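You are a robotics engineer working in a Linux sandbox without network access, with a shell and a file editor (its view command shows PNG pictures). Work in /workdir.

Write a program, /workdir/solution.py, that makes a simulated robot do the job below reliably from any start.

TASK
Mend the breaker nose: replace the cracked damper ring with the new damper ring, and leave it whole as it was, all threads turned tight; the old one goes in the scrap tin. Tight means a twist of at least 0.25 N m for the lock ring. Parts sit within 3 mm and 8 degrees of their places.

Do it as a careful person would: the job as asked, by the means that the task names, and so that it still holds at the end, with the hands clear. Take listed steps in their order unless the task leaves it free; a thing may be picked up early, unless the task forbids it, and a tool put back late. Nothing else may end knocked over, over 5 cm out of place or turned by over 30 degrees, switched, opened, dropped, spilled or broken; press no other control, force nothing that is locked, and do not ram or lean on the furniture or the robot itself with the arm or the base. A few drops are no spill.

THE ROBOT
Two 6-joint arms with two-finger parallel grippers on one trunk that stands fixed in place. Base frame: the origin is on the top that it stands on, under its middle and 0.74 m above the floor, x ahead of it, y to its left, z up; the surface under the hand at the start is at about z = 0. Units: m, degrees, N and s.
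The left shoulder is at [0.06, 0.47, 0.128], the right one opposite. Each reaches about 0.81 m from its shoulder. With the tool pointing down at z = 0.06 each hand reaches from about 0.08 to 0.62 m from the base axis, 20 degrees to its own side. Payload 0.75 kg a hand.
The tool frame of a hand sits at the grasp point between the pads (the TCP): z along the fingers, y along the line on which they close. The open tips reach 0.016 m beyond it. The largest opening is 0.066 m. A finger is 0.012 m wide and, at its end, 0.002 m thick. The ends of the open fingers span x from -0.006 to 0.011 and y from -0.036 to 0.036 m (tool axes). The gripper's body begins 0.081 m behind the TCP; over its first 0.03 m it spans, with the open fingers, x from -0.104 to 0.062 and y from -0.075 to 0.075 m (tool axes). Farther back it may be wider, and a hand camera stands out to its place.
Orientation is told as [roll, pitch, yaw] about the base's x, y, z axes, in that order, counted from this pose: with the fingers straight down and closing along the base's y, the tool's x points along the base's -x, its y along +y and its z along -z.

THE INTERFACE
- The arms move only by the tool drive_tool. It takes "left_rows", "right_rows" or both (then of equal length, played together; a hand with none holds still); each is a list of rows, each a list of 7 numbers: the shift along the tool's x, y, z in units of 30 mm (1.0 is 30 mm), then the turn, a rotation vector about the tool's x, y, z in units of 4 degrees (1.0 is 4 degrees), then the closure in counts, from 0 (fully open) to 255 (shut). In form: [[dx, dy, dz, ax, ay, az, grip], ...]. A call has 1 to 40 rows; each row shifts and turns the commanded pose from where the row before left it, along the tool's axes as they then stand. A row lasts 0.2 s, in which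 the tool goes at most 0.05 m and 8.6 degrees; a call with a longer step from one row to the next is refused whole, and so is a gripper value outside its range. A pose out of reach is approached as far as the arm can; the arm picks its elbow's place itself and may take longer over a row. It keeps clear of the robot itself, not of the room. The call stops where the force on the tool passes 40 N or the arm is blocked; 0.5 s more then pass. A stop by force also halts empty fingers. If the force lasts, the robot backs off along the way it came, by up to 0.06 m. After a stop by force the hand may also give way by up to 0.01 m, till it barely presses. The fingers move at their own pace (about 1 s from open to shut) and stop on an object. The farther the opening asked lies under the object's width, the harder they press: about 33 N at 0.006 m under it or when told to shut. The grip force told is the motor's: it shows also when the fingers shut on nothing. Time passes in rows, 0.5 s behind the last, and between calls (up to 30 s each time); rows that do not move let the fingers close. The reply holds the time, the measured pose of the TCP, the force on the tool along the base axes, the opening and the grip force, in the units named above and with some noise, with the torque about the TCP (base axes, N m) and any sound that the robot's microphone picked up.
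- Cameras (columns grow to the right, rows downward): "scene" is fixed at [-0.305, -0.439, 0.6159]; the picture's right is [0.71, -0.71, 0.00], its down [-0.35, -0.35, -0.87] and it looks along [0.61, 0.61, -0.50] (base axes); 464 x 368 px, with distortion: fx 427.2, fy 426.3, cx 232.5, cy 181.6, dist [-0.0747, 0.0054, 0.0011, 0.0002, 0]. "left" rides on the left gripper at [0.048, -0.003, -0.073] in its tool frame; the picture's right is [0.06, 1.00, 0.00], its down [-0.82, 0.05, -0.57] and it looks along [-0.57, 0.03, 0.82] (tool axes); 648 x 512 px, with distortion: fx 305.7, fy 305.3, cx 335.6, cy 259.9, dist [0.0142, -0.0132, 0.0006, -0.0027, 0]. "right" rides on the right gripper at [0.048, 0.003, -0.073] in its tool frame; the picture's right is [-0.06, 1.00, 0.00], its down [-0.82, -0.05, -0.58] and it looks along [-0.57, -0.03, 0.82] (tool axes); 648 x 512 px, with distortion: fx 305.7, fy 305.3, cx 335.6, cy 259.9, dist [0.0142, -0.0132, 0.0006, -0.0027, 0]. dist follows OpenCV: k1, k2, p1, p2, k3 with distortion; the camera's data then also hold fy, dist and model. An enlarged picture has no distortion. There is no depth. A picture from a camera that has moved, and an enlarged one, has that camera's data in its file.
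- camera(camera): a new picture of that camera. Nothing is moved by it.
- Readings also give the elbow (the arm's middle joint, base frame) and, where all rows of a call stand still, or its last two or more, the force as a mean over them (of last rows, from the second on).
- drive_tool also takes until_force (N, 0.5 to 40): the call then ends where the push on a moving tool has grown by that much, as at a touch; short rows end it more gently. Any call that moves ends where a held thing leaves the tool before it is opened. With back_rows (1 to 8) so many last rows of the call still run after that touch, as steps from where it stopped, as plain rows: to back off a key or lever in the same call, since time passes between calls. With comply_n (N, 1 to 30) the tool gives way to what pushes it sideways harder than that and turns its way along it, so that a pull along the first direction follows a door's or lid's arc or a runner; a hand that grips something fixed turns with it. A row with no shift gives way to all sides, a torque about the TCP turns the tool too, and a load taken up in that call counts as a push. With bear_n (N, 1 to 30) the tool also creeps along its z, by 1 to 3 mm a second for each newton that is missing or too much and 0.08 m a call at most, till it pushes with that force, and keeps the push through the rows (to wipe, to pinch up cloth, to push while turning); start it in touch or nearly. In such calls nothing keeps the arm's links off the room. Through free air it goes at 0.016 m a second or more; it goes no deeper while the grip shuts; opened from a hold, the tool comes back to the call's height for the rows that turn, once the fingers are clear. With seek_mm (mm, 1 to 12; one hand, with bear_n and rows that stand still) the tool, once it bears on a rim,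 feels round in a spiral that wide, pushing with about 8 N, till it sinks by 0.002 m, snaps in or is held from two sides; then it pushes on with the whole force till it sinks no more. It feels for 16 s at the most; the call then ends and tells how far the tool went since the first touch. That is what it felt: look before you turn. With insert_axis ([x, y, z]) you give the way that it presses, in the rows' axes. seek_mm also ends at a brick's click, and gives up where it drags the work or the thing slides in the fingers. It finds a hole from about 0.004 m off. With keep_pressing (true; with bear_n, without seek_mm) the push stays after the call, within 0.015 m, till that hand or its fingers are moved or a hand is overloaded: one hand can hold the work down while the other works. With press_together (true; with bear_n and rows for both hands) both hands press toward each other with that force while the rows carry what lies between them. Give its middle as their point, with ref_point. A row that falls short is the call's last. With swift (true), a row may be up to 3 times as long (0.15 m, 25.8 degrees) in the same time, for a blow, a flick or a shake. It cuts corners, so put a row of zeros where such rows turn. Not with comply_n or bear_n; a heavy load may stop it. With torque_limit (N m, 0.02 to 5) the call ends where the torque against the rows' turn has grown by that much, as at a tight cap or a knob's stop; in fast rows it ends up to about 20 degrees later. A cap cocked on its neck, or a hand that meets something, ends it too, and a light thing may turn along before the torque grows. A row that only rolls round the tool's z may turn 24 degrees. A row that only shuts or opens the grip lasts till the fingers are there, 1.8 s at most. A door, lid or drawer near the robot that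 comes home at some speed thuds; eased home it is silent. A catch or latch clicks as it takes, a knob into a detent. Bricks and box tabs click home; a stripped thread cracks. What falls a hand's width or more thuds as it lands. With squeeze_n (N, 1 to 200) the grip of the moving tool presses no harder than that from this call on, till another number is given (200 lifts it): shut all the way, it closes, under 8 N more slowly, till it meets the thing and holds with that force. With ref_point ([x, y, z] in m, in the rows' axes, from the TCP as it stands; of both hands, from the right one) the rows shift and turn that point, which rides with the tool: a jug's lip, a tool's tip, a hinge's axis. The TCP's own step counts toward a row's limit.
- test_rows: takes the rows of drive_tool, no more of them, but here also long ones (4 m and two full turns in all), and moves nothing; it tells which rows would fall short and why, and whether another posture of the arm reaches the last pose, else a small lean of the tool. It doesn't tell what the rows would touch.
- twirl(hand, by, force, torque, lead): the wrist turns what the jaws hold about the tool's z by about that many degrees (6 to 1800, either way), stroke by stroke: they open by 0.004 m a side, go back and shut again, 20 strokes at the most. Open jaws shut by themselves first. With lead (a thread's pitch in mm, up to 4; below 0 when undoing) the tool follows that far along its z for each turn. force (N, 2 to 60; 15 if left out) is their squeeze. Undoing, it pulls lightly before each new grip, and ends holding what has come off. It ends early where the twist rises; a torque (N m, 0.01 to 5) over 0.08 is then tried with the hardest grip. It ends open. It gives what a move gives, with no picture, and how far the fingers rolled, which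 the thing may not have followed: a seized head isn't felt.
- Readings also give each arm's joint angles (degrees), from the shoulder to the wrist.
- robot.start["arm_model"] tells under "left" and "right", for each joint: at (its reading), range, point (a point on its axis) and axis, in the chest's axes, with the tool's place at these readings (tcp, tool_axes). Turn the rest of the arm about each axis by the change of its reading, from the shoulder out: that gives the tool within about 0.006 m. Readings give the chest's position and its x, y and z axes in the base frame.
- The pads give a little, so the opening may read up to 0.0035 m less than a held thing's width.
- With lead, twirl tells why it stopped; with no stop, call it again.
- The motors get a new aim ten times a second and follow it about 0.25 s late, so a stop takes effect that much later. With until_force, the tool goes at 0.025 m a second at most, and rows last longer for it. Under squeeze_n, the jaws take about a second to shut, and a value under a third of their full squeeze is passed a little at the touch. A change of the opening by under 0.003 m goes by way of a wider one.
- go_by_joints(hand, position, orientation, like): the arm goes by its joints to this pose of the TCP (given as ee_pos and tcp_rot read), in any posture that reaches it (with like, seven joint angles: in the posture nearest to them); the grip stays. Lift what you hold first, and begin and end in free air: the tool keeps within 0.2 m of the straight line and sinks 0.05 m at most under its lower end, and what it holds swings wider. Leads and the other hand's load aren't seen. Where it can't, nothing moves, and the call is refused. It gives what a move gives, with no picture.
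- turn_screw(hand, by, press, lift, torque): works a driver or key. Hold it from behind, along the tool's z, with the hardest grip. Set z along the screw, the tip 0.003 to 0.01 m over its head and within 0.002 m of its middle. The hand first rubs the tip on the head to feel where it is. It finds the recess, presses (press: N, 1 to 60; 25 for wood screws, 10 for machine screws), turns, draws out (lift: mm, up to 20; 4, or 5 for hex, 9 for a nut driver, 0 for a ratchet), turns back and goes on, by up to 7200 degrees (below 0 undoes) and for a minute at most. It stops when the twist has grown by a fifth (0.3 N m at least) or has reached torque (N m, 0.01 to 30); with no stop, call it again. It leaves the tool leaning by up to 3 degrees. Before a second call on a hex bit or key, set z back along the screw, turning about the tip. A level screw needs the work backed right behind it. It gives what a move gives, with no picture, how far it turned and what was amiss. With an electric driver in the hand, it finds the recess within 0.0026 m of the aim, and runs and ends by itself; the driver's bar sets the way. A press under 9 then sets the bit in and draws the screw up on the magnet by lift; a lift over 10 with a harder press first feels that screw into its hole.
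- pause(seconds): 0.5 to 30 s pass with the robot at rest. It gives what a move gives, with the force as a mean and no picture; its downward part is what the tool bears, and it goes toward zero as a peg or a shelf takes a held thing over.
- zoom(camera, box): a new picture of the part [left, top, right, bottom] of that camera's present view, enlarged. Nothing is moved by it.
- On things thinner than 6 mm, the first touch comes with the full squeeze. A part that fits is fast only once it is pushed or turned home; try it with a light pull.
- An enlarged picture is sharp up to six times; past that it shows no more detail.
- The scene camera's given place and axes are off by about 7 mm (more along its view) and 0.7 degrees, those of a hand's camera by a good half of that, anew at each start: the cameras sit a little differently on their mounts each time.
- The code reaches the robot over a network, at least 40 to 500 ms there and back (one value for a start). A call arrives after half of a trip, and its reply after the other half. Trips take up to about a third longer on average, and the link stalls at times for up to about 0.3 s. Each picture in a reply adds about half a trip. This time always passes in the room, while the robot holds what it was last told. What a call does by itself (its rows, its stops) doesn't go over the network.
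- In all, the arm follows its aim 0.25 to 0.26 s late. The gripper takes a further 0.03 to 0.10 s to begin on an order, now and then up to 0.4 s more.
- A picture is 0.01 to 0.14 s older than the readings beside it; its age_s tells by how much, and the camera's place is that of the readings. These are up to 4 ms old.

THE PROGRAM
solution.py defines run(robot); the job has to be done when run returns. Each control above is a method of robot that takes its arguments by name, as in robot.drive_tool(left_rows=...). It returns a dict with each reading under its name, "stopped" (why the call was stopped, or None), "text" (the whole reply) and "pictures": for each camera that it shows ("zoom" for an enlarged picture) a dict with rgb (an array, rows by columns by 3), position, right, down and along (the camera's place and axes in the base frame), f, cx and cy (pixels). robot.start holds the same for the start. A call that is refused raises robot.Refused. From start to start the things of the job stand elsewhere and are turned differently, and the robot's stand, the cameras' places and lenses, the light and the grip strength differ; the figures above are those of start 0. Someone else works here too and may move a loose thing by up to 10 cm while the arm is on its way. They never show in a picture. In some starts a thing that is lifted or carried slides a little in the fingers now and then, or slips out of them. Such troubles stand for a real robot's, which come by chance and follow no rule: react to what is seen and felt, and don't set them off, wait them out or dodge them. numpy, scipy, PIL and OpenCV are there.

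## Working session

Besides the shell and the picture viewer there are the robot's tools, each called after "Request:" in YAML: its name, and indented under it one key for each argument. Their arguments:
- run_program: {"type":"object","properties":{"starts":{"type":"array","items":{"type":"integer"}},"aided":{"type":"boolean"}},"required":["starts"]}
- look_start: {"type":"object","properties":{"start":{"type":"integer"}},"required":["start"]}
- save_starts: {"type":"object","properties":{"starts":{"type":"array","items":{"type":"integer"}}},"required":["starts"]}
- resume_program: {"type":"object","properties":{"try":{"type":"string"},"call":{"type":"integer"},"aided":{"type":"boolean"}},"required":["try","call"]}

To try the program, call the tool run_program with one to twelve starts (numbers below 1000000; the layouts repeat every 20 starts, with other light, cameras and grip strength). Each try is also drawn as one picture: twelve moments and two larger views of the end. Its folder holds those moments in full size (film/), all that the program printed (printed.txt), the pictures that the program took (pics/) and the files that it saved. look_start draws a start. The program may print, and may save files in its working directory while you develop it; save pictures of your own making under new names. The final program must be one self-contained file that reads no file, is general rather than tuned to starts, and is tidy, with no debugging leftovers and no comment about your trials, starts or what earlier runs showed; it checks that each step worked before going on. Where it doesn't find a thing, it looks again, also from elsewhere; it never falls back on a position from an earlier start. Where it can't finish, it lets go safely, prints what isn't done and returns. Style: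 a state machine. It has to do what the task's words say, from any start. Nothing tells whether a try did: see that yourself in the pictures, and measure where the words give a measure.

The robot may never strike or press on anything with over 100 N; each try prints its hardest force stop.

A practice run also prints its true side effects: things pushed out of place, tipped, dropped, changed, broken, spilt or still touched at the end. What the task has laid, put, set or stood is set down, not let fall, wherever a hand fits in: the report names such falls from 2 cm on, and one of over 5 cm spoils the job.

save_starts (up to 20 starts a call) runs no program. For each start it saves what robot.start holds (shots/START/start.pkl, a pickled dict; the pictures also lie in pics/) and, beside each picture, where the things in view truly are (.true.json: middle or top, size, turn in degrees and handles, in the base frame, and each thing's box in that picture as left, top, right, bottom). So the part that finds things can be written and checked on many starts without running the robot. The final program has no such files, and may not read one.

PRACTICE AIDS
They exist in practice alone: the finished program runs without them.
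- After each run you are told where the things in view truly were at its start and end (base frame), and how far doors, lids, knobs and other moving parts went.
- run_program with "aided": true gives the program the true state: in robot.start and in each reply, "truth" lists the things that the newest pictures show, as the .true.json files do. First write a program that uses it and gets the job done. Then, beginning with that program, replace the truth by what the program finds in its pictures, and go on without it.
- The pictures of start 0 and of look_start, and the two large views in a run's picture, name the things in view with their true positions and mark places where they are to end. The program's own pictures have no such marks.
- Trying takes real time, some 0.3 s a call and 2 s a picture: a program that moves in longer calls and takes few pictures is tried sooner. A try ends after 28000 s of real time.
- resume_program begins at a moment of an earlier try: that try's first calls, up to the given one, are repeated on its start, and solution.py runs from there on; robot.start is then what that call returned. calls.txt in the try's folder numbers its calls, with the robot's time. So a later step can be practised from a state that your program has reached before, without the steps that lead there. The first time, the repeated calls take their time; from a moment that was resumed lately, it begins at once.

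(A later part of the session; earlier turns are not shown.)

```bash
cd /workdir; cat src/00_head.py src/10_geometry.py src/20_edges.py src/30_fingers.py src/35_table.py
```

```text
"""Mends the breaker nose: swaps its cracked damper ring for the new one.

Lengths are in metres and angles in radians. Poses are 4 x 4 matrices in the base frame.
"""
from collections import namedtuple
from enum import Enum

import cv2
import numpy as np
from scipy.spatial.transform import Rotation

MM = 1e-3
DEG = np.pi / 180


class Trouble(Exception):
    """A step did not work."""
# ---------------------------------------------------------------- geometry

UP = np.array([0.0, 0.0, 1.0])
FINGERS_DOWN = np.diag([-1.0, 1.0, -1.0])
norm = np.linalg.norm
inverse = np.linalg.inv


def turn(vector):
    return cv2.Rodrigues(np.array(vector, float))[0]


def pose(position, rotation=np.eye(3)):
    frame = np.eye(4)
    frame[:3, :3], frame[:3, 3] = rotation, position
    return frame


def carried(frame, points):
    return points @ frame[:3, :3].T + frame[:3, 3]


def raised(frame, height):
    return pose(height * UP) @ frame


def nudged(frame, step, pivot=None):
    """The frame shifted by step[:3] and turned by step[3:] about the pivot (else its origin)."""
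    pivot = frame[:3, 3] if pivot is None else pivot
    return pose(pivot + step[:3], turn(step[3:6])) @ pose(-pivot) @ frame


def gap(goal, frame):
    """The step that nudges the frame onto the goal."""
    rotation = Rotation.from_matrix(goal[:3, :3] @ frame[:3, :3].T)
    return np.r_[goal[:3, 3] - frame[:3, 3], rotation.as_rotvec()]


def wrapped(angle):
    return (angle + np.pi) % (2 * np.pi) - np.pi


def bearing(vector):
    return np.arctan2(vector[1], vector[0])


def slopes(function, x):
    """The function's value and its Jacobian at x."""
    value = function(x)
    return value, np.array([(function(x + 1e-6 * e) - value) / 1e-6 for e in np.eye(len(x))]).T


def level(position, yaw=0.0):
    return pose(position, turn(yaw * UP))
# ---------------------------------------------------------------- pictures and edge fitting

RED, YELLOW, LIGHT = 0, 1, 2


def tints_of(rgb):
    """How much redder, yellower and lighter than the wooden table each pixel is."""
    red, green, blue = np.moveaxis(np.log(rgb + 8), -1, 0)
    tints = np.dstack([red - green, green - blue, (red + green + blue) / 3])
    warm = tints[(tints[..., RED] > 0.06) & (tints[..., YELLOW] > 0.18) & (tints[..., LIGHT] > 4.2)]
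    return tints - np.median(warm, 0) if len(warm) else tints


class View:
    """A picture with its lens, the pose of its camera and the pixels that the hand covers."""

    def __init__(self, picture):
        self.rgb = picture["rgb"]
        self.smooth = cv2.GaussianBlur(self.rgb.astype("f4"), (0, 0), 0.8)
        self.tints = tints_of(self.smooth)
        self.size = np.array(self.rgb.shape[1::-1])
        self.focal = np.array([picture["f"], picture.get("fy", picture["f"])])
        self.centre = np.array([picture["cx"], picture["cy"]])
        self.distortion = picture.get("dist", np.zeros(5))
        axes = np.array([picture["right"], picture["down"], picture["along"]]).T
        self.camera = pose(picture["position"], Rotation.from_matrix(axes).as_matrix())
        self.covered = np.zeros(self.rgb.shape[:2], "u1")

    def pixels(self, points, frame=np.eye(4)):
        """Where points, given in that frame, show in the picture."""
        seen = carried(inverse(self.camera) @ frame, points)
        depth = np.maximum(seen[..., 2], MM)
        x, y = seen[..., 0] / depth, seen[..., 1] / depth
        k1, k2, p1, p2, k3 = self.distortion
        r = np.minimum(x * x + y * y, 3)
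        gain = 1 + r * (k1 + r * (k2 + r * k3))
        bent = [x * gain + 2 * p1 * x * y + p2 * (r + 2 * x * x),
                y * gain + 2 * p2 * x * y + p1 * (r + 2 * y * y)]
        return np.stack(bent, -1) * self.focal + self.centre

    def shows(self, pixels, margin=3):
        inside = np.clip(pixels, margin, self.size - 1 - margin)
        column, row = np.moveaxis(inside.round().astype(int), -1, 0)
        return (inside == pixels).all(-1) & (self.covered[row, column] == 0)

    def cover(self, points, frame, value=1):
        hull = cv2.convexHull(self.pixels(points, frame).round().astype("i4"))
        cv2.fillConvexPoly(self.covered, hull, value)

    def eye(self, frame):
        """The camera's place in that frame."""
        return carried(inverse(frame), self.camera[:3, 3])


def sample(image, pixels, how=cv2.INTER_LINEAR):
    return cv2.remap(image, pixels.astype("f4"), None, how, borderMode=cv2.BORDER_REPLICATE)


# An outline is an array with a row for each of its points: the place, the direction of the edge,
# and how log red, green and blue change from the edge's left to its right (zeros: any way).
PLACE, ALONG, CHANGE = slice(0, 3), slice(3, 6), slice(6, 9)
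ANY, BRIGHTER = (0, 0, 0), (1, 1, 1)
Fit = namedtuple("Fit", "frame share count information")


def line(start, end, count, change=ANY, span=(0, 1)):
    start, way = np.array(start, float), np.subtract(end, start)
    places = start + way * np.linspace(*span, count)[:, None]
    return np.c_[places, np.tile([*way / norm(way), *change], (count, 1))]


def polygon(corners, z, trim, spacing, change=ANY):
    sides = []
    for start, end in zip(corners, np.roll(corners, -1, 0)):
        length = norm(end - start)
        count = max(5, int(length / spacing))
        sides.append(line([*start, z], [*end, z], count, change, (trim / length, 1 - trim / length)))
    return np.vstack(sides)


def rectangle(x_from, x_to, half_y, *rest):
    return polygon([(x_from, -half_y), (x_to, -half_y), (x_to, half_y), (x_from, half_y)], *rest)


def circle(radius, z, count, change=ANY, x=0.0, y=0.0):
    angle = np.arange(count) * 2 * np.pi / count
    cos, sin, zero = np.cos(angle), np.sin(angle), np.zeros(count)
    return np.c_[x + radius * cos, y + radius * sin, zero + z, -sin, cos, zero,
                 np.tile(change, (count, 1))]


def facing(outline, eye):
    """Which points of a level, anticlockwise outline have their outer wall toward the eye."""
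    return ((eye - outline[:, PLACE]) * np.cross(outline[:, ALONG], UP)).sum(1) > 0


def behind(points, eye, drums):
    """Which points the drums (radius, foot, top; round the z axis) hide from the eye."""
    hidden = np.zeros(len(points), bool)
    ray = eye - points
    nearest = -(points[:, :2] * ray[:, :2]).sum(1) / (ray[:, :2] ** 2).sum(1)
    for radius, foot, top in drums:
        limits = [np.clip((z - points[:, 2]) / ray[:, 2], 0, 1) for z in (foot, top)]
        closest = points[:, :2] + np.clip(nearest, *limits)[:, None] * ray[:, :2]
        hidden |= (top > points[:, 2] + MM / 2) & (norm(closest, axis=1) < radius)
    return hidden


def cross_directions(view, outline, frame):
    """An outline's pixels, and there the directions along and across it."""
    pixels = view.pixels(outline[:, PLACE], frame)
    along = view.pixels(outline[:, PLACE] + 1e-4 * outline[:, ALONG], frame) - pixels
    along /= norm(along, axis=1)[:, None] + 1e-12
    return pixels, along, along[:, ::-1] * [-1, 1]


def nearest_edges(view, outline, frame, reach):
    """For each point, the best edge within reach (pixels): its pixel, normal and weight."""
    pixels, along, across = cross_directions(view, outline, frame)
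    steps = np.arange(-reach - 2, reach + 2.01, 0.5)
    scan = pixels[:, None] + steps[:, None] * across[:, None]
    colours = np.mean([sample(view.smooth, scan + aside * along[:, None], cv2.INTER_CUBIC)
                       for aside in (-1.2, 0, 1.2)], 0)
    strength = norm(colours[:, 2:] - colours[:, :-2], axis=2)
    logs = np.log(np.maximum(colours, 0) + 10)
    agreement = np.einsum("nkc,nc->nk", logs[:, 2:] - logs[:, :-2], outline[:, CHANGE])
    score = np.where(outline[:, CHANGE].any(1)[:, None],
                     np.sqrt(100 * np.maximum(agreement, 0) * strength), strength)[:, 1:-1]
    before, here, after = strength[:, :-2], strength[:, 1:-1], strength[:, 2:]
    score = score * ((here >= before) & (here > after)) * np.exp(-0.5 * (steps[2:-2] / reach) ** 2)
    best = np.arange(len(pixels)), score.argmax(1)
    fine = 0.25 * (before - after) / np.minimum(before - 2 * here + after, -1e-6)
    found = pixels + (steps[2:-2][best[1]] + np.clip(fine[best], -0.5, 0.5))[:, None] * across
    weight = np.minimum(1, score[best] / 12) * (score[best] > 2.5) * view.shows(found)
    return found, across, weight


def fit_outline(view, outline_at, guess, spread, reaches, pivot=None, start=None):
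    """Moves a thing from its guessed pose till its outline lies on the picture's edges.

    outline_at(frame) gives the points that show at that pose; spread tells how far off
    the guess may be along and about each of its own axes.
    """
    def frame_at(x):
        return guess @ nudged(np.eye(4), x, pivot)

    def misses(x):
        return ((view.pixels(outline[:, PLACE], frame_at(x)) - found) * across).sum(1)

    x = np.zeros(6) if start is None else np.array(start, float)
    prior = np.diag(1 / np.square(spread))
    for reach in reaches:
        outline = outline_at(frame_at(x))
        outline = outline[view.shows(view.pixels(outline[:, PLACE], frame_at(x)))]
        if len(outline) < 12:
            return Fit(guess, 0.0, 0, 0 * prior)
        found, across, weight = nearest_edges(view, outline, frame_at(x), reach)
        for scale in reach / np.array([2, 3, 4]):
            miss, slope = slopes(misses, x)
            trust = weight / (1 + (miss / scale) ** 2) ** 2 / scale ** 2
            information = slope.T @ (slope * trust[:, None])
            x = x - np.linalg.solve(information + prior, slope.T @ (miss * trust) + prior @ x)
    hits = (abs(misses(x)) < 0.4 * reaches[-1]) & (weight > 0)
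    return Fit(frame_at(x), hits.mean(), hits.sum(), information)
# ---------------------------------------------------------------- the fingers in a hand's picture

def finger_outline(opening):
    edges = []
    for side in (-1, 1):
        outer_top, outer_tip, near_tip, far_tip, far_top = (
            (np.array(corner) * MM + [0, opening / 2, 0]) * [1, side, 1] for corner in
            [(14.32, 15.44, -15), (8.12, 1.94, 16), (8.12, -0.06, 16), (-1.74, -0.06, 16.1),
             (-25.92, 6.69, -50)])
        finger = np.vstack([line(outer_tip, outer_top, 20, BRIGHTER, (0.05, 0.9)),
                            line(far_tip, near_tip, 10, BRIGHTER, (0.15, 0.85)),
                            line(far_top, far_tip, 24, BRIGHTER, (0, 0.96))])
        finger[:, ALONG] *= -side
        edges.append(finger)
    return np.vstack(edges)


def fit_fingers(view, tool, opening):
    """The tool's pose as the picture of its empty fingers shows it."""
    outline = finger_outline(opening)
    across = cross_directions(view, outline, tool)[2]
    light = cv2.GaussianBlur(np.clip(view.smooth.max(2), 45, 90), (0, 0), 3)
    shifts = np.mgrid[-7:8, -7:8, -7:8].reshape(3, -1).T * 2 * MM
    pixels = view.pixels(outline[:, PLACE] + shifts[:, None], tool)
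    contrast = (sample(light, pixels + 4 * across) - sample(light, pixels - 4 * across)).mean(1)
    return fit_outline(view, lambda frame: outline, tool, [4 * MM] * 3 + [0.3 * DEG] * 3,
                       (12, 8, 5, 3, 2, 2), view.eye(tool), [*shifts[contrast.argmax()], 0, 0, 0])


def cover_fingers(view, tool, opening):
    corners = np.array([(9, -0.5, 16.5), (9, 2.5, 16.5), (-2.5, -0.5, 16.5), (-27, 6, -50),
                        (15.5, 16, -15), (18, 45, -45), (-20, 45, -55)]) * MM
    for side in (-1, 1):
        view.cover((corners + [0, opening / 2, 0]) * [1, side, 1], tool)
# ---------------------------------------------------------------- the table seen from above

CELL = 2 * MM
TABLE = np.dstack(np.mgrid[-0.06:0.6:CELL, -0.44:0.44:CELL, 0:1])
PATCH = np.dstack(np.mgrid[-50:51, -50:51, 0:1]) * CELL


def from_above(view, z):
    """The picture's tints laid on the table's cells at that height, and which cells it shows."""
    pixels = view.pixels(TABLE + z * UP)
    return sample(view.tints, pixels), view.shows(pixels)


def wooden(tints):
    red, yellow, light = np.moveaxis(tints, -1, 0)
    return (abs(red) < 0.08) & (abs(yellow) < 0.11) & (red + yellow > -0.13) & (light > -1)


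def blurred(chart, width):
    return cv2.GaussianBlur(chart.astype("f4"), (0, 0), width / CELL)


def depth_in(region):
    """How far each cell lies inside the region."""
    return CELL * cv2.distanceTransform(region.astype("u1"), cv2.DIST_L2, 5)


def at_cells(chart, points):
    return sample(chart.astype("f4"), np.atleast_2d(points - TABLE[0, 0])[None, :, 1::-1] / CELL)[0]


def around(position, radius):
    return norm((TABLE - position)[..., :2], axis=2) < radius


def peaks(score, count, apart):
    """The places of a chart's highest scores."""
    score = score.copy()
    for _ in range(count):
        best = np.unravel_index(score.argmax(), score.shape)
        if score[best] <= 0:
            return
        yield TABLE[best]
        score[around(TABLE[best], apart)] = 0
```

```bash
cd /workdir; cat src/40_jig.py src/45_tin.py src/50_parts.py
```

```text
# ---------------------------------------------------------------- the jig in a picture

SPINDLE_TOP = 152.15 * MM
TO_BLUE = (-1, 0, 1)
PLATE = rectangle(-56.1 * MM, 56.1 * MM, 62 * MM, 7.3 * MM, 6 * MM, 4 * MM, (1, 0, -1))
LABEL = rectangle(-53.56 * MM, -42.37 * MM, 35.08 * MM, 7.9 * MM, 1.5 * MM, 3 * MM, (-1, -0.5, 0.5))
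FLANGE = rectangle(-35.9 * MM, 35.9 * MM, 35.9 * MM, 17.6 * MM, 9 * MM, 5 * MM, TO_BLUE)
WASHERS = np.vstack([circle(6.87 * MM, 8.9 * MM, 16, TO_BLUE, x * MM, y * MM)
                     for x in (-46, 46) for y in (-52, 52)])
SOCKET = polygon(circle(5.94 * MM, 0, 6)[:, :2], SPINDLE_TOP, MM, MM, BRIGHTER)
JIG_DRUMS = np.array([(30, 17, 58), (23, 58, 66), (13, 66, 133), (9, 133, 151)]) * MM


def jig_outline(eye, drums, details):
    """The jig's edges that show from the eye, past the drums of the parts on it."""
    plate = PLATE.copy()
    plate[facing(plate, eye), 2] = 0
    edges = [plate, LABEL]
    if details:
        edges += [rim[~facing(rim, eye)] for rim in (FLANGE, WASHERS)]
    outline = np.vstack(edges)
    outline = outline[~behind(outline[:, PLACE], eye, [*JIG_DRUMS, *drums])]
    return np.vstack([outline, SOCKET]) if details else outline


def slide_onto_plate(view, jig, drums):
    """The jig's pose, swung about the camera till the plate's outline meets the blue plate."""
    eye = view.eye(jig)
    outline = jig_outline(eye, drums, False)[::2]
    warmth = np.log(view.smooth[..., 0] + 10) - np.log(view.smooth[..., 2] + 10)
    gradient = np.dstack(np.gradient(cv2.GaussianBlur(warmth, (0, 0), 1.6))[::-1])
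    gradient[[0, -1]] = gradient[:, [0, -1]] = 0
    shifts = np.mgrid[-80:81:2, -80:81:2].reshape(2, -1).T
    trials = []
    for yaw in np.arange(-9, 10, 3) * DEG:
        frame = jig @ pose([0, 0, 0], turn(yaw * UP))
        pixels, _, across = cross_directions(view, outline, frame)
        rise = (sample(gradient, pixels + shifts[:, None]) * across).sum(2) * outline[:, CHANGE][:, 0]
        score = np.clip(rise, -0.1, 0.1).mean(1)
        trials.append((score.max(), frame, shifts[score.argmax()]))
    _, frame, shift = max(trials, key=lambda trial: trial[0])
    goal = view.pixels(np.zeros(3), frame) + shift
    spot = np.zeros(2)
    for _ in range(3):
        pixel, slope = slopes(lambda xy: view.pixels(np.r_[xy, 0], frame), spot)
        spot += np.linalg.solve(slope, goal - pixel)
    eye, spot = view.eye(frame), np.r_[spot, 0]
    swing = np.cross(eye / norm(eye), (eye - spot) / norm(eye - spot))
    return frame @ nudged(np.eye(4), np.r_[0.35 * spot, 0.65 * swing], eye)


def lean_onto_socket(view, jig):
    """The jig's pose, leant about its foot till the spindle's top meets the dark socket."""
    shifts = np.mgrid[-14:14.1:0.5, -14:14.1:0.5, 0:1].reshape(3, -1).T * MM
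    light = np.log(view.smooth.min(2) + 10)
    core, inside, outside = (
        sample(light, view.pixels(SOCKET[:, PLACE] * [scale, scale, 1] + shifts[:, None], jig))
        for scale in (0.35, 0.75, 1.2))
    score = np.clip(outside - inside, -0.3, 0.3).mean(1) - np.c_[core, inside].std(1)
    return jig @ pose([0, 0, 0], turn(np.cross(UP, shifts[score.argmax()]) / SPINDLE_TOP))


def fit_jig(view, jig, drums, first):
    """The jig's pose as this picture shows it; at first the guess may be far off."""
    def fit(guess, details, lean, reaches):
        return fit_outline(view, lambda frame: jig_outline(view.eye(frame), drums, details), guess,
                           [15 * MM] * 3 + [lean, lean, 3 * DEG], reaches)

    best = fit(jig, True, 2 * DEG, (5, 3, 2, 2))
    if best.share < 0.9:
        guess = slide_onto_plate(view, jig, drums) if first else jig
        for reaches in [(12, 8, 5, 3), (5, 4, 3)]:
            frame = fit(guess, False, 0.1 * DEG, reaches).frame
            other = fit(lean_onto_socket(view, frame), True, 3 * DEG, (4, 3, 2, 2))
            best = max(best, other, key=lambda trial: trial.count)
    return best


def find_jig(view, drums):
    """The jig's best fit, of those tried wherever the table looks blue."""
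    tints, shown = from_above(view, 7 * MM)
    blue = shown & (tints[..., RED] < -0.25) & (tints[..., YELLOW] < -0.3)
    places = list(peaks(blurred(blue, 45 * MM) - 0.05, 2, 0.1))
    best = Fit(None, 0.0, 0, None)
    for yaw in sorted(np.arange(-72, 91, 18) * DEG, key=abs):
        for place in places:
            if best.share < 0.75 or best.count < 140:
                best = max(best, fit_jig(view, level(place, yaw), drums, True), key=lambda fit: fit.count)
    return best
# ---------------------------------------------------------------- the tin in a picture

TIN_HALF = np.array([64, 54]) * MM
TIN_RIM, TIN_FLOOR = 35 * MM, 4 * MM


def outside_box(points, frame, half):
    """How far points lie outside a level rectangle; inside it is negative."""
    beyond = abs(carried(inverse(frame), points)[..., :2]) - half
    return norm(np.maximum(beyond, 0), axis=-1) + np.minimum(beyond.max(-1), 0)


def find_tin(view, region):
    """The pose of the tin, a rim that is grey inside and warmer outside, and how clear it is."""
    tints, shown = from_above(view, TIN_RIM)
    grey = shown * np.clip((-0.25 - tints[..., RED] - tints[..., YELLOW]) / 0.2, -0.5, 0.5)
    trials = []
    for yaw in np.arange(0, 180, 4) * DEG:
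        beyond = outside_box(PATCH, level([0, 0, 0], yaw), TIN_HALF)
        stencil = -beyond * np.exp(-0.5 * (beyond / (4 * MM)) ** 2)
        score = cv2.filter2D(grey, -1, 2 * stencil / abs(stencil).sum()) * region
        trials.append((level(TABLE.reshape(-1, 3)[score.argmax()], yaw), score.max()))
    return max(trials, key=lambda trial: trial[1])
# ---------------------------------------------------------------- the parts in a picture

# All parts are tubes; a part's frame lies in the middle of its foot. The seat is the foot's
# height on the spindle, and the pinch is how far above the foot the fingertips hold it. The hue
# tells how much redder and yellower than the table it is, and by how much that may vary.
Part = namedtuple("Part", "name radius bore height seat pinch hue")
CAP = Part("dust cap", *np.array([16.8, 9.8, 21, 134, 8]) * MM, (0.7, -0.2, 0.2))
LOCK = Part("lock ring", *np.array([19, 12.35, 12, 121, 4]) * MM, (-0.16, -0.26, 0.11))
SLEEVE = Part("grip sleeve", *np.array([25.8, 12.5, 32, 89, 14]) * MM, (-0.17, -0.28, 0.11))
COLLAR = Part("thrust collar", *np.array([21, 12.35, 9, 80, 3]) * MM, (0.02, 0.44, 0.2))
OLD = Part("cracked damper ring", *np.array([22, 12.45, 14, 66, 4]) * MM, (0.08, -0.03, 0.11))
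NEW = OLD._replace(name="new damper ring", hue=(0.43, 0.37, 0.18))
BEVEL = 0.8 * MM


def tube_outline(part, eye):
    """The edges of a part that show from an eye above it."""
    def arc(radius, z, least, most):
        rim = circle(radius, z, 48)
        toward = eye[:2] - rim[:, :2]
        front = (toward * rim[:, :2]).sum(1) / norm(toward, axis=1) / radius
        return rim[(front >= least) & (front <= most)]

    brim = part.height - BEVEL
    floor = circle(part.bore, BEVEL, 48)
    through = floor[:, :2] + (eye[:2] - floor[:, :2]) * (brim - BEVEL) / eye[2]
    return np.vstack([arc(part.radius, brim, -2, 0), arc(part.radius, BEVEL, 0.2, 2),
                      arc(part.radius - 0.7 * BEVEL, part.height, 0.5, 2), arc(part.bore, brim, 0.4, 2),
                      arc(part.bore + BEVEL, part.height, -2, 0),
                      floor[norm(through, axis=1) < part.bore - MM]])


def likely_shifts(view, outline, frame, shifts, count):
    """Those of the shifts that lay the outline best on edges, kept apart from each other."""
    across = cross_directions(view, outline, frame)[2]
    logs = np.log(view.smooth + 15)
    pixels = view.pixels(outline[:, PLACE] + shifts[:, None], frame)
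    step = norm(sample(logs, pixels + 1.5 * across) - sample(logs, pixels - 1.5 * across), axis=2)
    score = np.minimum(step, 0.35).mean(1)
    for _ in range(count):
        best = shifts[score.argmax()]
        score[norm(shifts - best, axis=1) < 2.5 * MM] = 0
        yield best


def fit_part(view, part, guess, spread):
    """The part's pose as this picture shows it."""
    def outline_at(frame):
        return tube_outline(part, view.eye(frame))

    steps = [np.arange(-int(2.5 * wide / step), int(2.5 * wide / step) + 1) * step
             for wide, step in zip(spread, (0.8 * MM, 0.8 * MM, 2 * MM))]
    shifts = np.array(np.meshgrid(*steps)).reshape(3, -1).T
    fits = [fit_outline(view, outline_at, guess, [*spread, 1e-4], (3, 2, 2), part.pinch * UP, [*shift, 0, 0, 0])
            for shift in likely_shifts(view, tube_outline(part, view.eye(guess)), guess, shifts, 4)]
    return max(fits, key=lambda fit: fit.count)


def likeness(tints, part):
    return np.exp(-0.5 * (norm(tints[..., :2] - part.hue[:2], axis=-1) / part.hue[2]) ** 2)


def looks_like(view, part, frame):
    """Whether the part's top shows at that pose, in the part's colour."""
    pixels = view.pixels(circle((part.radius + part.bore) / 2, part.height, 36)[:, PLACE], frame)
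    return np.mean(view.shows(pixels) & (likeness(sample(view.tints, pixels[None]), part) > 0.5)) > 0.5


def roundness(tints, radii):
    """How clearly edges run along circles of these radii round each cell."""
    along_x, along_y = np.gradient(tints, axis=(0, 1))
    grain = ((along_x + 1j * along_y) ** 2).sum(2)
    grain /= abs(grain) + 0.04 ** 2
    spokes = PATCH[..., 0] + 1j * PATCH[..., 1]
    rims = sum(np.exp(-0.5 * ((abs(spokes) - radius) / MM) ** 2) for radius in radii)
    stencil = rims / rims.sum() * np.exp(2j * np.angle(spokes))
    return cv2.filter2D(grain.real, -1, stencil.real) + cv2.filter2D(grain.imag, -1, stencil.imag)


def find_part(view, part, region, floor=0.0):
    """The place of the part, if it shows lying flat at that height in the region; else None."""
    tints, shown = from_above(view, floor + part.height)
    face = (abs(norm(PATCH, axis=2) - (part.radius + part.bore) / 2) < 2.5 * MM).astype("f4")
    alike = cv2.filter2D(likeness(tints, part) * shown, -1, face / face.sum())
    score = roundness(tints, (part.radius, part.bore)) * alike * region
    fits = [fit_part(view, part, pose(place + floor * UP), [1.2 * MM, 1.2 * MM, 0.7 * MM, DEG, DEG])
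            for place in peaks(score - 0.15, 3, part.radius)]
    fits = [fit for fit in fits if fit.share > 0.58 and fit.count > 50 and looks_like(view, part, fit.frame)]
    return max(fits, key=lambda fit: fit.count).frame[:3, 3] if fits else None


def drum(radius, foot, top):
    return np.vstack([circle(radius, z, 24)[:, PLACE] for z in (foot, top)])
```

```bash
cd /workdir; cat src/60_arm.py src/70_bench.py
```

```text
# ---------------------------------------------------------------- the arms

JOINTS = [0, 1, 3, 4, 5, 6]
WAIST, SHOULDER, ROLL = 0, 1, 5
ALL_JOINTS, BUT_SHOULDER = np.ones(6), np.arange(6) != SHOULDER
LOWEST = np.array([-30, -13, 26, -60, -60, -169]) * DEG
HIGHEST = np.array([120, 67, 170, 60, 122, 169]) * DEG
STICKING = np.array([0.15, 1.05, 0.38, 0.25, 0.28, 0.35]) * DEG
SAG = np.array([0, -0.35, 0, 0.3, 0, 0]) * DEG
WIDEST = 66 * MM
TIP = 16 * MM


def hand_at(position, yaw):
    """The tool's pose with the fingers straight down and their tips at that place."""
    return level(position, yaw) @ pose(TIP * UP, FINGERS_DOWN)


def senses(turns):
    return np.clip(turns / (0.1 * DEG), -1, 1)


class Chain:
    """An arm's kinematics, as its motors know them."""

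    def __init__(self, start, side):
        model = start["arm_model"][side]
        chest = np.array(start["chest position"])
        self.home = np.radians(model["at"])[JOINTS]
        self.points = np.array(model["point"])[JOINTS] + chest
        self.axes = [axis / norm(axis) for axis in np.array(model["axis"])[JOINTS]]
        axes = Rotation.from_matrix(np.array(model["tool_axes"]).T).as_matrix()
        self.tool = pose(model["tcp"] + chest, axes)

    def forward(self, joints):
        """The tool's pose and Jacobian."""
        link, axes, points = np.eye(4), [], []
        for axis, point, angle in zip(self.axes, self.points, joints - self.home):
            axes.append(link[:3, :3] @ axis)
            points.append(carried(link, point))
            rotation = turn(axis * angle)
            link = link @ pose(point - rotation @ point, rotation)
        tool = link @ self.tool
        return tool, np.c_[np.cross(axes, tool[:3, 3] - points), axes].T

    def solve(self, goal, joints, moving=ALL_JOINTS):
        """The joints, from these on, that bring the tool nearest to the goal."""
        weight = np.array([1, 1, 1, 0.05, 0.05, 0.05])
        for _ in range(15):
            tool, slope = self.forward(joints)
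            slope = slope * moving * weight[:, None]
            miss = gap(goal, tool) * weight
            step = np.linalg.solve(slope.T @ slope + 1e-7 * np.eye(6), slope.T @ miss)
            joints = joints + step / max(1, abs(step).max() / 0.4)
            if abs(step).max() < 1e-5:
                break
        return joints


class Arm:
    """One arm, moved by the true pose of its tool, which it learns from sightings of the jig.

    The bias holds what the six joints truly have beyond their readings, a shift of the whole arm
    and a shift of the fingers off the wrist's axis.
    """

    def __init__(self, robot, side):
        self.robot, self.side = robot, side
        self.chain = Chain(robot.start, side)
        self.shoulder = self.chain.points[SHOULDER] * [1, 1, 0]
        self.inward = -np.sign(self.shoulder[1])
        view = View(robot.start["pictures"][side])
        fit = fit_fingers(view, self.chain.tool, robot.start[side + "_grip_width"])
        self.told_mount = inverse(self.chain.tool) @ view.camera
        self.mount, self.mount_count = inverse(fit.frame) @ view.camera, fit.count
        self.bias = np.zeros(11)
        self.doubt = np.diag([*np.array([4, 1, 1, 3, 3, 4]) * DEG, *np.array([40, 40, 2, 1.5, 1.5]) * MM]) ** 2
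        self.sighted_at = None
        self.lag, self.sticking = SAG, STICKING
        self.closure = 0.0
        self.read(robot.start)
        self.aim = self.joints

    # What the arm knows

    def read(self, reply):
        side = self.side
        rotation = Rotation.from_euler("xyz", reply[side + "_tcp_rot"], degrees=True).as_matrix()
        told = pose(reply[side + "_ee_pos"], rotation @ FINGERS_DOWN)
        rounded = np.radians(reply[side + "_joint angles"])[JOINTS]
        self.joints = self.chain.solve(told, rounded, BUT_SHOULDER)
        self.opening = reply[side + "_grip_width"]
        self.squeeze = reply[side + "_gripper_force"]
        self.twist = reply[side + "_wrist_torque"][2]
        self.reply = reply

    def tool_at(self, joints, bias=None):
        bias = self.bias if bias is None else bias
        return pose(bias[6:9]) @ self.chain.forward(joints + bias[:6])[0] @ pose([*bias[9:], 0])

    @property
    def tool(self):
        return self.tool_at(self.joints)

    @property
    def tips(self):
        return carried(self.tool, TIP * UP)

    @property
    def yaw(self):
        return bearing(-self.tool[:, 0])

    def distance(self, position):
        return norm((position - self.shoulder - self.bias[6:9])[..., :2], axis=-1)

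    def post(self, swing, distance, height, roll=0):
        """A pose at that distance from the shoulder; swing and roll are in degrees, inward."""
        way = turn(self.inward * swing * DEG * UP)[:, 0]
        return hand_at(self.shoulder + distance * way + height * UP, self.inward * (swing + roll) * DEG)

    def outward(self, position):
        return bearing(position - self.shoulder)

    def joints_for(self, tool, near=None, moving=ALL_JOINTS):
        """The readings at which the tool truly has that pose."""
        if near is None:
            outward = self.outward(tool[:3, 3])
            roll = wrapped(outward - bearing(-tool[:, 0]))
            near = np.array([self.inward * outward, 0.3, 1.3, 0, 1.5, self.inward * roll])
        goal = pose(-self.bias[6:9]) @ tool @ pose([*-self.bias[9:], 0])
        return wrapped(self.chain.solve(goal, near + self.bias[:6], moving) - self.bias[:6])

    def reaches(self, tool):
        joints = self.joints_for(tool)
        return (norm(gap(tool, self.tool_at(joints))) < 1e-4
                and (joints > LOWEST).all() and (joints < HIGHEST).all())

    def within_reach(self, tool):
        """That pose, leant outward or drawn in as little as the arm needs."""
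        tips = carried(tool, TIP * UP)
        out = turn(self.outward(tips) * UP)[:, 0]
        if self.distance(tips) < 0.36:
            out = -out
        for step in range(16):
            lean = np.cross(out, UP) * min(step, 6) * 3 * DEG
            eased = nudged(tool, np.r_[-out * max(step - 6, 0) * 0.015, lean], tips)
            if self.reaches(eased):
                return eased
        raise Trouble(f"the {self.side} arm does not reach that far")

    def look(self, find_mount=False):
        """A new picture of the hand's camera, with the camera's true pose."""
        view = View(self.robot.camera(camera=self.side)["pictures"][self.side])
        self.joints = self.chain.solve(view.camera @ inverse(self.told_mount), self.joints)
        if find_mount:
            view.camera = self.tool @ self.told_mount
            fit = fit_fingers(view, self.tool, self.opening)
            if fit.count > self.mount_count:
                self.mount, self.mount_count = inverse(fit.frame) @ view.camera, fit.count
        view.camera = self.tool @ self.mount
        cover_fingers(view, self.tool, self.opening)
        return view

    def learn(self, view, fit, jig):
        """Corrects the bias by a sighting of the jig (a Kalman step)."""
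        if self.sighted_at is not None:
            moved = min(1.0, 0.1 + norm(self.joints - self.sighted_at))
            self.doubt[:6, :6] += moved * np.diag(np.array([0.1, 0.1, 0.1, 0.3, 0.3, 0.2]) * DEG) ** 2
        self.sighted_at = self.joints
        seen = self.mount @ inverse(view.camera) @ fit.frame
        noise = 4 * inverse(fit.information + np.eye(6))
        noise += np.diag([0.1 * MM] * 3 + [0.03 * DEG] * 3) ** 2

        def miss_at(bias):
            return gap(inverse(jig) @ self.tool_at(self.joints, bias) @ seen, np.eye(4))

        bias = self.bias
        for _ in range(3):
            miss, slope = slopes(miss_at, bias)
            gain = self.doubt @ slope.T @ inverse(slope @ self.doubt @ slope.T + noise)
            bias = self.bias - gain @ (miss + slope @ (self.bias - bias))
        self.bias, self.doubt = bias, self.doubt - gain @ slope @ self.doubt
        view.camera = self.tool @ self.mount

    # What the arm does

    def roll_rows(self, angle, swing):
        """Rows that turn the hand about its own axis, anticlockwise from above."""
        count = int(np.ceil(abs(angle) / swing + 1e-9))
        self.aim = self.aim - self.inward * angle * np.eye(6)[ROLL]
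        return [[0, 0, 0, 0, 0, float(-angle / count / (4 * DEG)), self.closure]] * count

    def rows_to(self, joints, stride=35 * MM):
        """Rows that take the command along a straight line to the pose of these joints."""
        roll = self.inward * (self.aim - joints)[ROLL]
        rows = self.roll_rows(roll, 22 * DEG) if abs(roll) > 45 * DEG else []
        here, there = (self.chain.forward(end)[0] for end in (self.aim, joints))
        way = gap(there, here)
        count = int(np.ceil(max(1, norm(way[:3]) / stride, norm(way[3:]) / (7 * DEG))))
        for between in np.linspace(self.aim, joints, count + 1)[1:]:
            there = pose(here[:3, 3] + way[:3] / count, self.chain.forward(between)[0][:3, :3])
            step = gap(inverse(here) @ there, np.eye(4)) / ([30 * MM] * 3 + [4 * DEG] * 3)
            rows.append([*step.tolist(), self.closure])
            here = there
        self.aim = joints
        return rows

    def still(self, count):
        return [[0.0] * 6 + [self.closure]] * count

    def drive(self, rows, **options):
        """Plays the rows, and tells whether they ran to their end."""
        for first in range(0, len(rows), 40):
            options[self.side + "_rows"] = rows[first:first + 40]
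            self.read(self.robot.drive_tool(**options))
            if self.reply["stopped"] or "as far as the arm can" in self.reply["text"]:
                self.aim = self.joints
                return False
        return True

    def move(self, *tools, stride=35 * MM, halt=1):
        """Goes through the poses. Each joint is led by its friction and eased at the end."""
        rows, joints = [], self.joints
        for tool in tools:
            before, joints = joints, self.joints_for(tool)
            lead = self.sticking * senses(joints - before)
            rows += self.rows_to(joints + self.lag + lead, stride) + self.still(halt)
        if not self.drive(rows + self.still(2 - halt) + self.rows_to(joints + self.lag)):
            raise Trouble(f"the {self.side} arm was stopped: {self.reply['stopped'] or 'out of reach'}")

    def glide(self, tool, stride=4 * MM):
        """Goes there slowly, along a straight line."""
        start, way = self.tool, gap(tool, self.tool)
        count = int(np.ceil(max(1, norm(way[:3]) / stride)))
        self.move(*(nudged(start, way * (step + 1) / count) for step in range(count)), halt=0)

    def settle(self, tool, sideways, upright, tries=10):
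        """Trims the pose in free air, sparing the shoulder, which sticks most."""
        for attempt in range(tries + 1):
            miss = gap(tool, self.tool)
            there = norm(miss[:2]) < sideways and abs(miss[2]) < upright and norm(miss[3:]) < 1.3 * DEG
            if there or attempt == tries:
                return there
            joints = self.joints_for(tool, self.joints, BUT_SHOULDER)
            if norm(gap(tool, self.tool_at(joints))[3:]) > 0.7 * DEG:
                joints = self.joints_for(tool)
            sense = senses(joints - self.joints)
            self.move(self.tool_at(joints), stride=10 * MM)
            short = joints - self.joints
            self.lag = np.clip(self.lag + 0.2 * short, SAG - 0.8 * DEG, SAG + 0.8 * DEG)
            self.sticking = np.clip(self.sticking + 0.3 * short * sense, 0.3 * STICKING, 1.6 * STICKING)

    def roll(self, angle, swing, **options):
        """Rolls the hand, and tells how far it turned."""
        before = self.joints[ROLL]
        self.drive(self.roll_rows(angle, swing), **options)
        return self.inward * (before - self.joints[ROLL])

    def spread(self, opening):
        """Sets the opening for the moves to come."""
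        self.closure = float(np.interp(opening / MM, [0, 6, 18.8, 35, 50, 66], [255, 230, 180, 120, 60, 0]))

    def grip(self, opening):
        self.spread(opening)
        self.drive(self.still(2))
# ---------------------------------------------------------------- what stands on the bench

WHOLE = [NEW, COLLAR, SLEEVE, LOCK, CAP]
PLATE_HALF = np.array([56, 62]) * MM
SHAFT_TOP = 134 * MM


def open_for(part):
    return min(2 * part.radius + 14 * MM, WIDEST)


def underside(opening):
    """Points on the hand's fingers, camera and body, in the tool's frame."""
    def slab(back, front, half, rise):
        return np.array([(x, y, 16 - rise) for x in np.linspace(back, front, int(front - back) // 8 + 2)
                         for y in np.linspace(-half, half, int(half) // 4 + 2)]) * MM

    half = opening / 2 / MM
    return np.vstack([slab(-3, 9, half + 2, 0), slab(-9, 12, half + 9, 15), slab(-14, 15, half + 16, 31),
                      slab(-27, 18, half + 42, 60), slab(30, 68, 22, 72), slab(-104, 62, 75, 97)])


class Bench:
    """What is known of the jig, the tin, the parts and the free table round them."""

    def __init__(self):
        self.jig = self.tin = None
        self.stack = [OLD, COLLAR, SLEEVE, LOCK, CAP]
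        self.loose = {}
        self.wood = np.zeros(TABLE.shape[:2], bool)
        self.from_tall = None

    @property
    def nose(self):
        return self.jig[:3, 3]

    @property
    def drums(self):
        return [(part.radius + MM, part.seat, part.seat + part.height) for part in self.stack]

    def in_tin(self, position):
        return outside_box(position, self.tin, TIN_HALF) < -15 * MM

    def floor(self, position):
        return TIN_FLOOR if self.in_tin(position) else 0.0

    def cover_nose(self, view):
        for radius, foot, top in [*JIG_DRUMS, *self.drums]:
            if view.shows(view.pixels(drum(radius, foot, top), self.jig)).any():
                view.cover(drum(radius + MM, foot, top), self.jig)

    def chart(self, views):
        """Charts the bare table, the tin and whatever else is big enough to be tall."""
        for view in views:
            self.cover_nose(view)
            tints, shown = from_above(view, 0)
            eye = view.camera[:3, 3]
            self.wood |= blurred(wooden(tints) & shown & around(eye, 1.4 * eye[2]), 3 * MM) > 0.7
        tin, clearness = max((find_tin(view, ~around(self.nose, 0.1)) for view in views),
                             key=lambda trial: trial[1])
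        if clearness < 0.6:
            raise Trouble("the scrap tin was not seen")
        self.tin = tin
        low = (self.wood | (outside_box(TABLE, self.jig, PLATE_HALF) < 15 * MM)
               | (outside_box(TABLE, tin, TIN_HALF) < 15 * MM))
        self.from_tall = depth_in(depth_in(~low) < 32 * MM) - np.maximum(depth_in(~low), 32 * MM)

    def find(self, view, part, near=None):
        """Looks for a loose part in the picture, and notes its place if it shows."""
        region = self.from_tall > 0
        if near is not None:
            region = region & around(near, 0.14)
        place = find_part(view, part, region, 0.0 if near is None else self.floor(near))
        if place is not None:
            self.loose[part] = place
        return place

    def clearance(self, points, part):
        """How far the points keep from all things but that part."""
        z = points[:, 2]
        posts = [(self.nose, radius, top) for radius, _, top in [*JIG_DRUMS, *self.drums]]
        posts += [(place, other.radius, other.height) for other, place in self.loose.items() if other != part]
        gaps = [np.maximum(norm((points - place)[:, :2], axis=1) - radius, z - top)
                for place, radius, top in posts]
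        return np.min([*gaps, np.maximum(outside_box(points, self.jig, PLATE_HALF), z - 12 * MM),
                       np.maximum(abs(outside_box(points, self.tin, TIN_HALF - MM)) - 2 * MM, z - TIN_RIM),
                       at_cells(self.from_tall, points) + 0.4 * z])

    def best_grasp(self, arm, part, place, liked_yaw=None):
        """The hand's pose at a part lying there, and how far it keeps from other things."""
        outward = arm.outward(place)
        liked_yaw = outward if liked_yaw is None else liked_yaw
        shape, trials = underside(open_for(part)), []
        for yaw in [liked_yaw, *(outward + np.arange(-160, 161, 10) * DEG)]:
            tool = hand_at(place + part.pinch * UP, yaw)
            room = self.clearance(carried(tool, shape), part)
            trials.append((min(room, 20 * MM) - 2 * MM * abs(wrapped(yaw - liked_yaw)), room, tool))
        _, room, tool = max(trials, key=lambda trial: trial[0])
        return tool, room if arm.reaches(raised(tool, 45 * MM)) and arm.reaches(tool) else -1

    def serves(self, arm, part, place):
        """Whether the arm can take or leave the part at that place; None stands for the spindle."""
        if place is None:
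            return arm.reaches(hand_at(self.nose + (SHAFT_TOP + 6 * MM + part.pinch) * UP, arm.outward(self.nose)))
        return self.best_grasp(arm, part, place)[1] > 0

    def free_spot(self, part, arms):
        """A place on the bare table, near the nose, where these arms can leave and take the part."""
        free = (depth_in(self.wood) > part.radius + 22 * MM) & (outside_box(TABLE, self.tin, TIN_HALF) > 55 * MM)
        for other, place in self.loose.items():
            free &= ~around(place, part.radius + other.radius + 42 * MM)
        cost = norm((TABLE - self.nose)[..., :2], axis=2)
        for arm in arms:
            cost += 0.8 * np.maximum(abs(arm.distance(TABLE) - 0.39), 0.05)
        for place in peaks(free / cost, 60, 12 * MM):
            if all(self.best_grasp(arm, part, place)[1] > 18 * MM for arm in arms):
                return place
        raise Trouble(f"there is no free place for the {part.name}")
```

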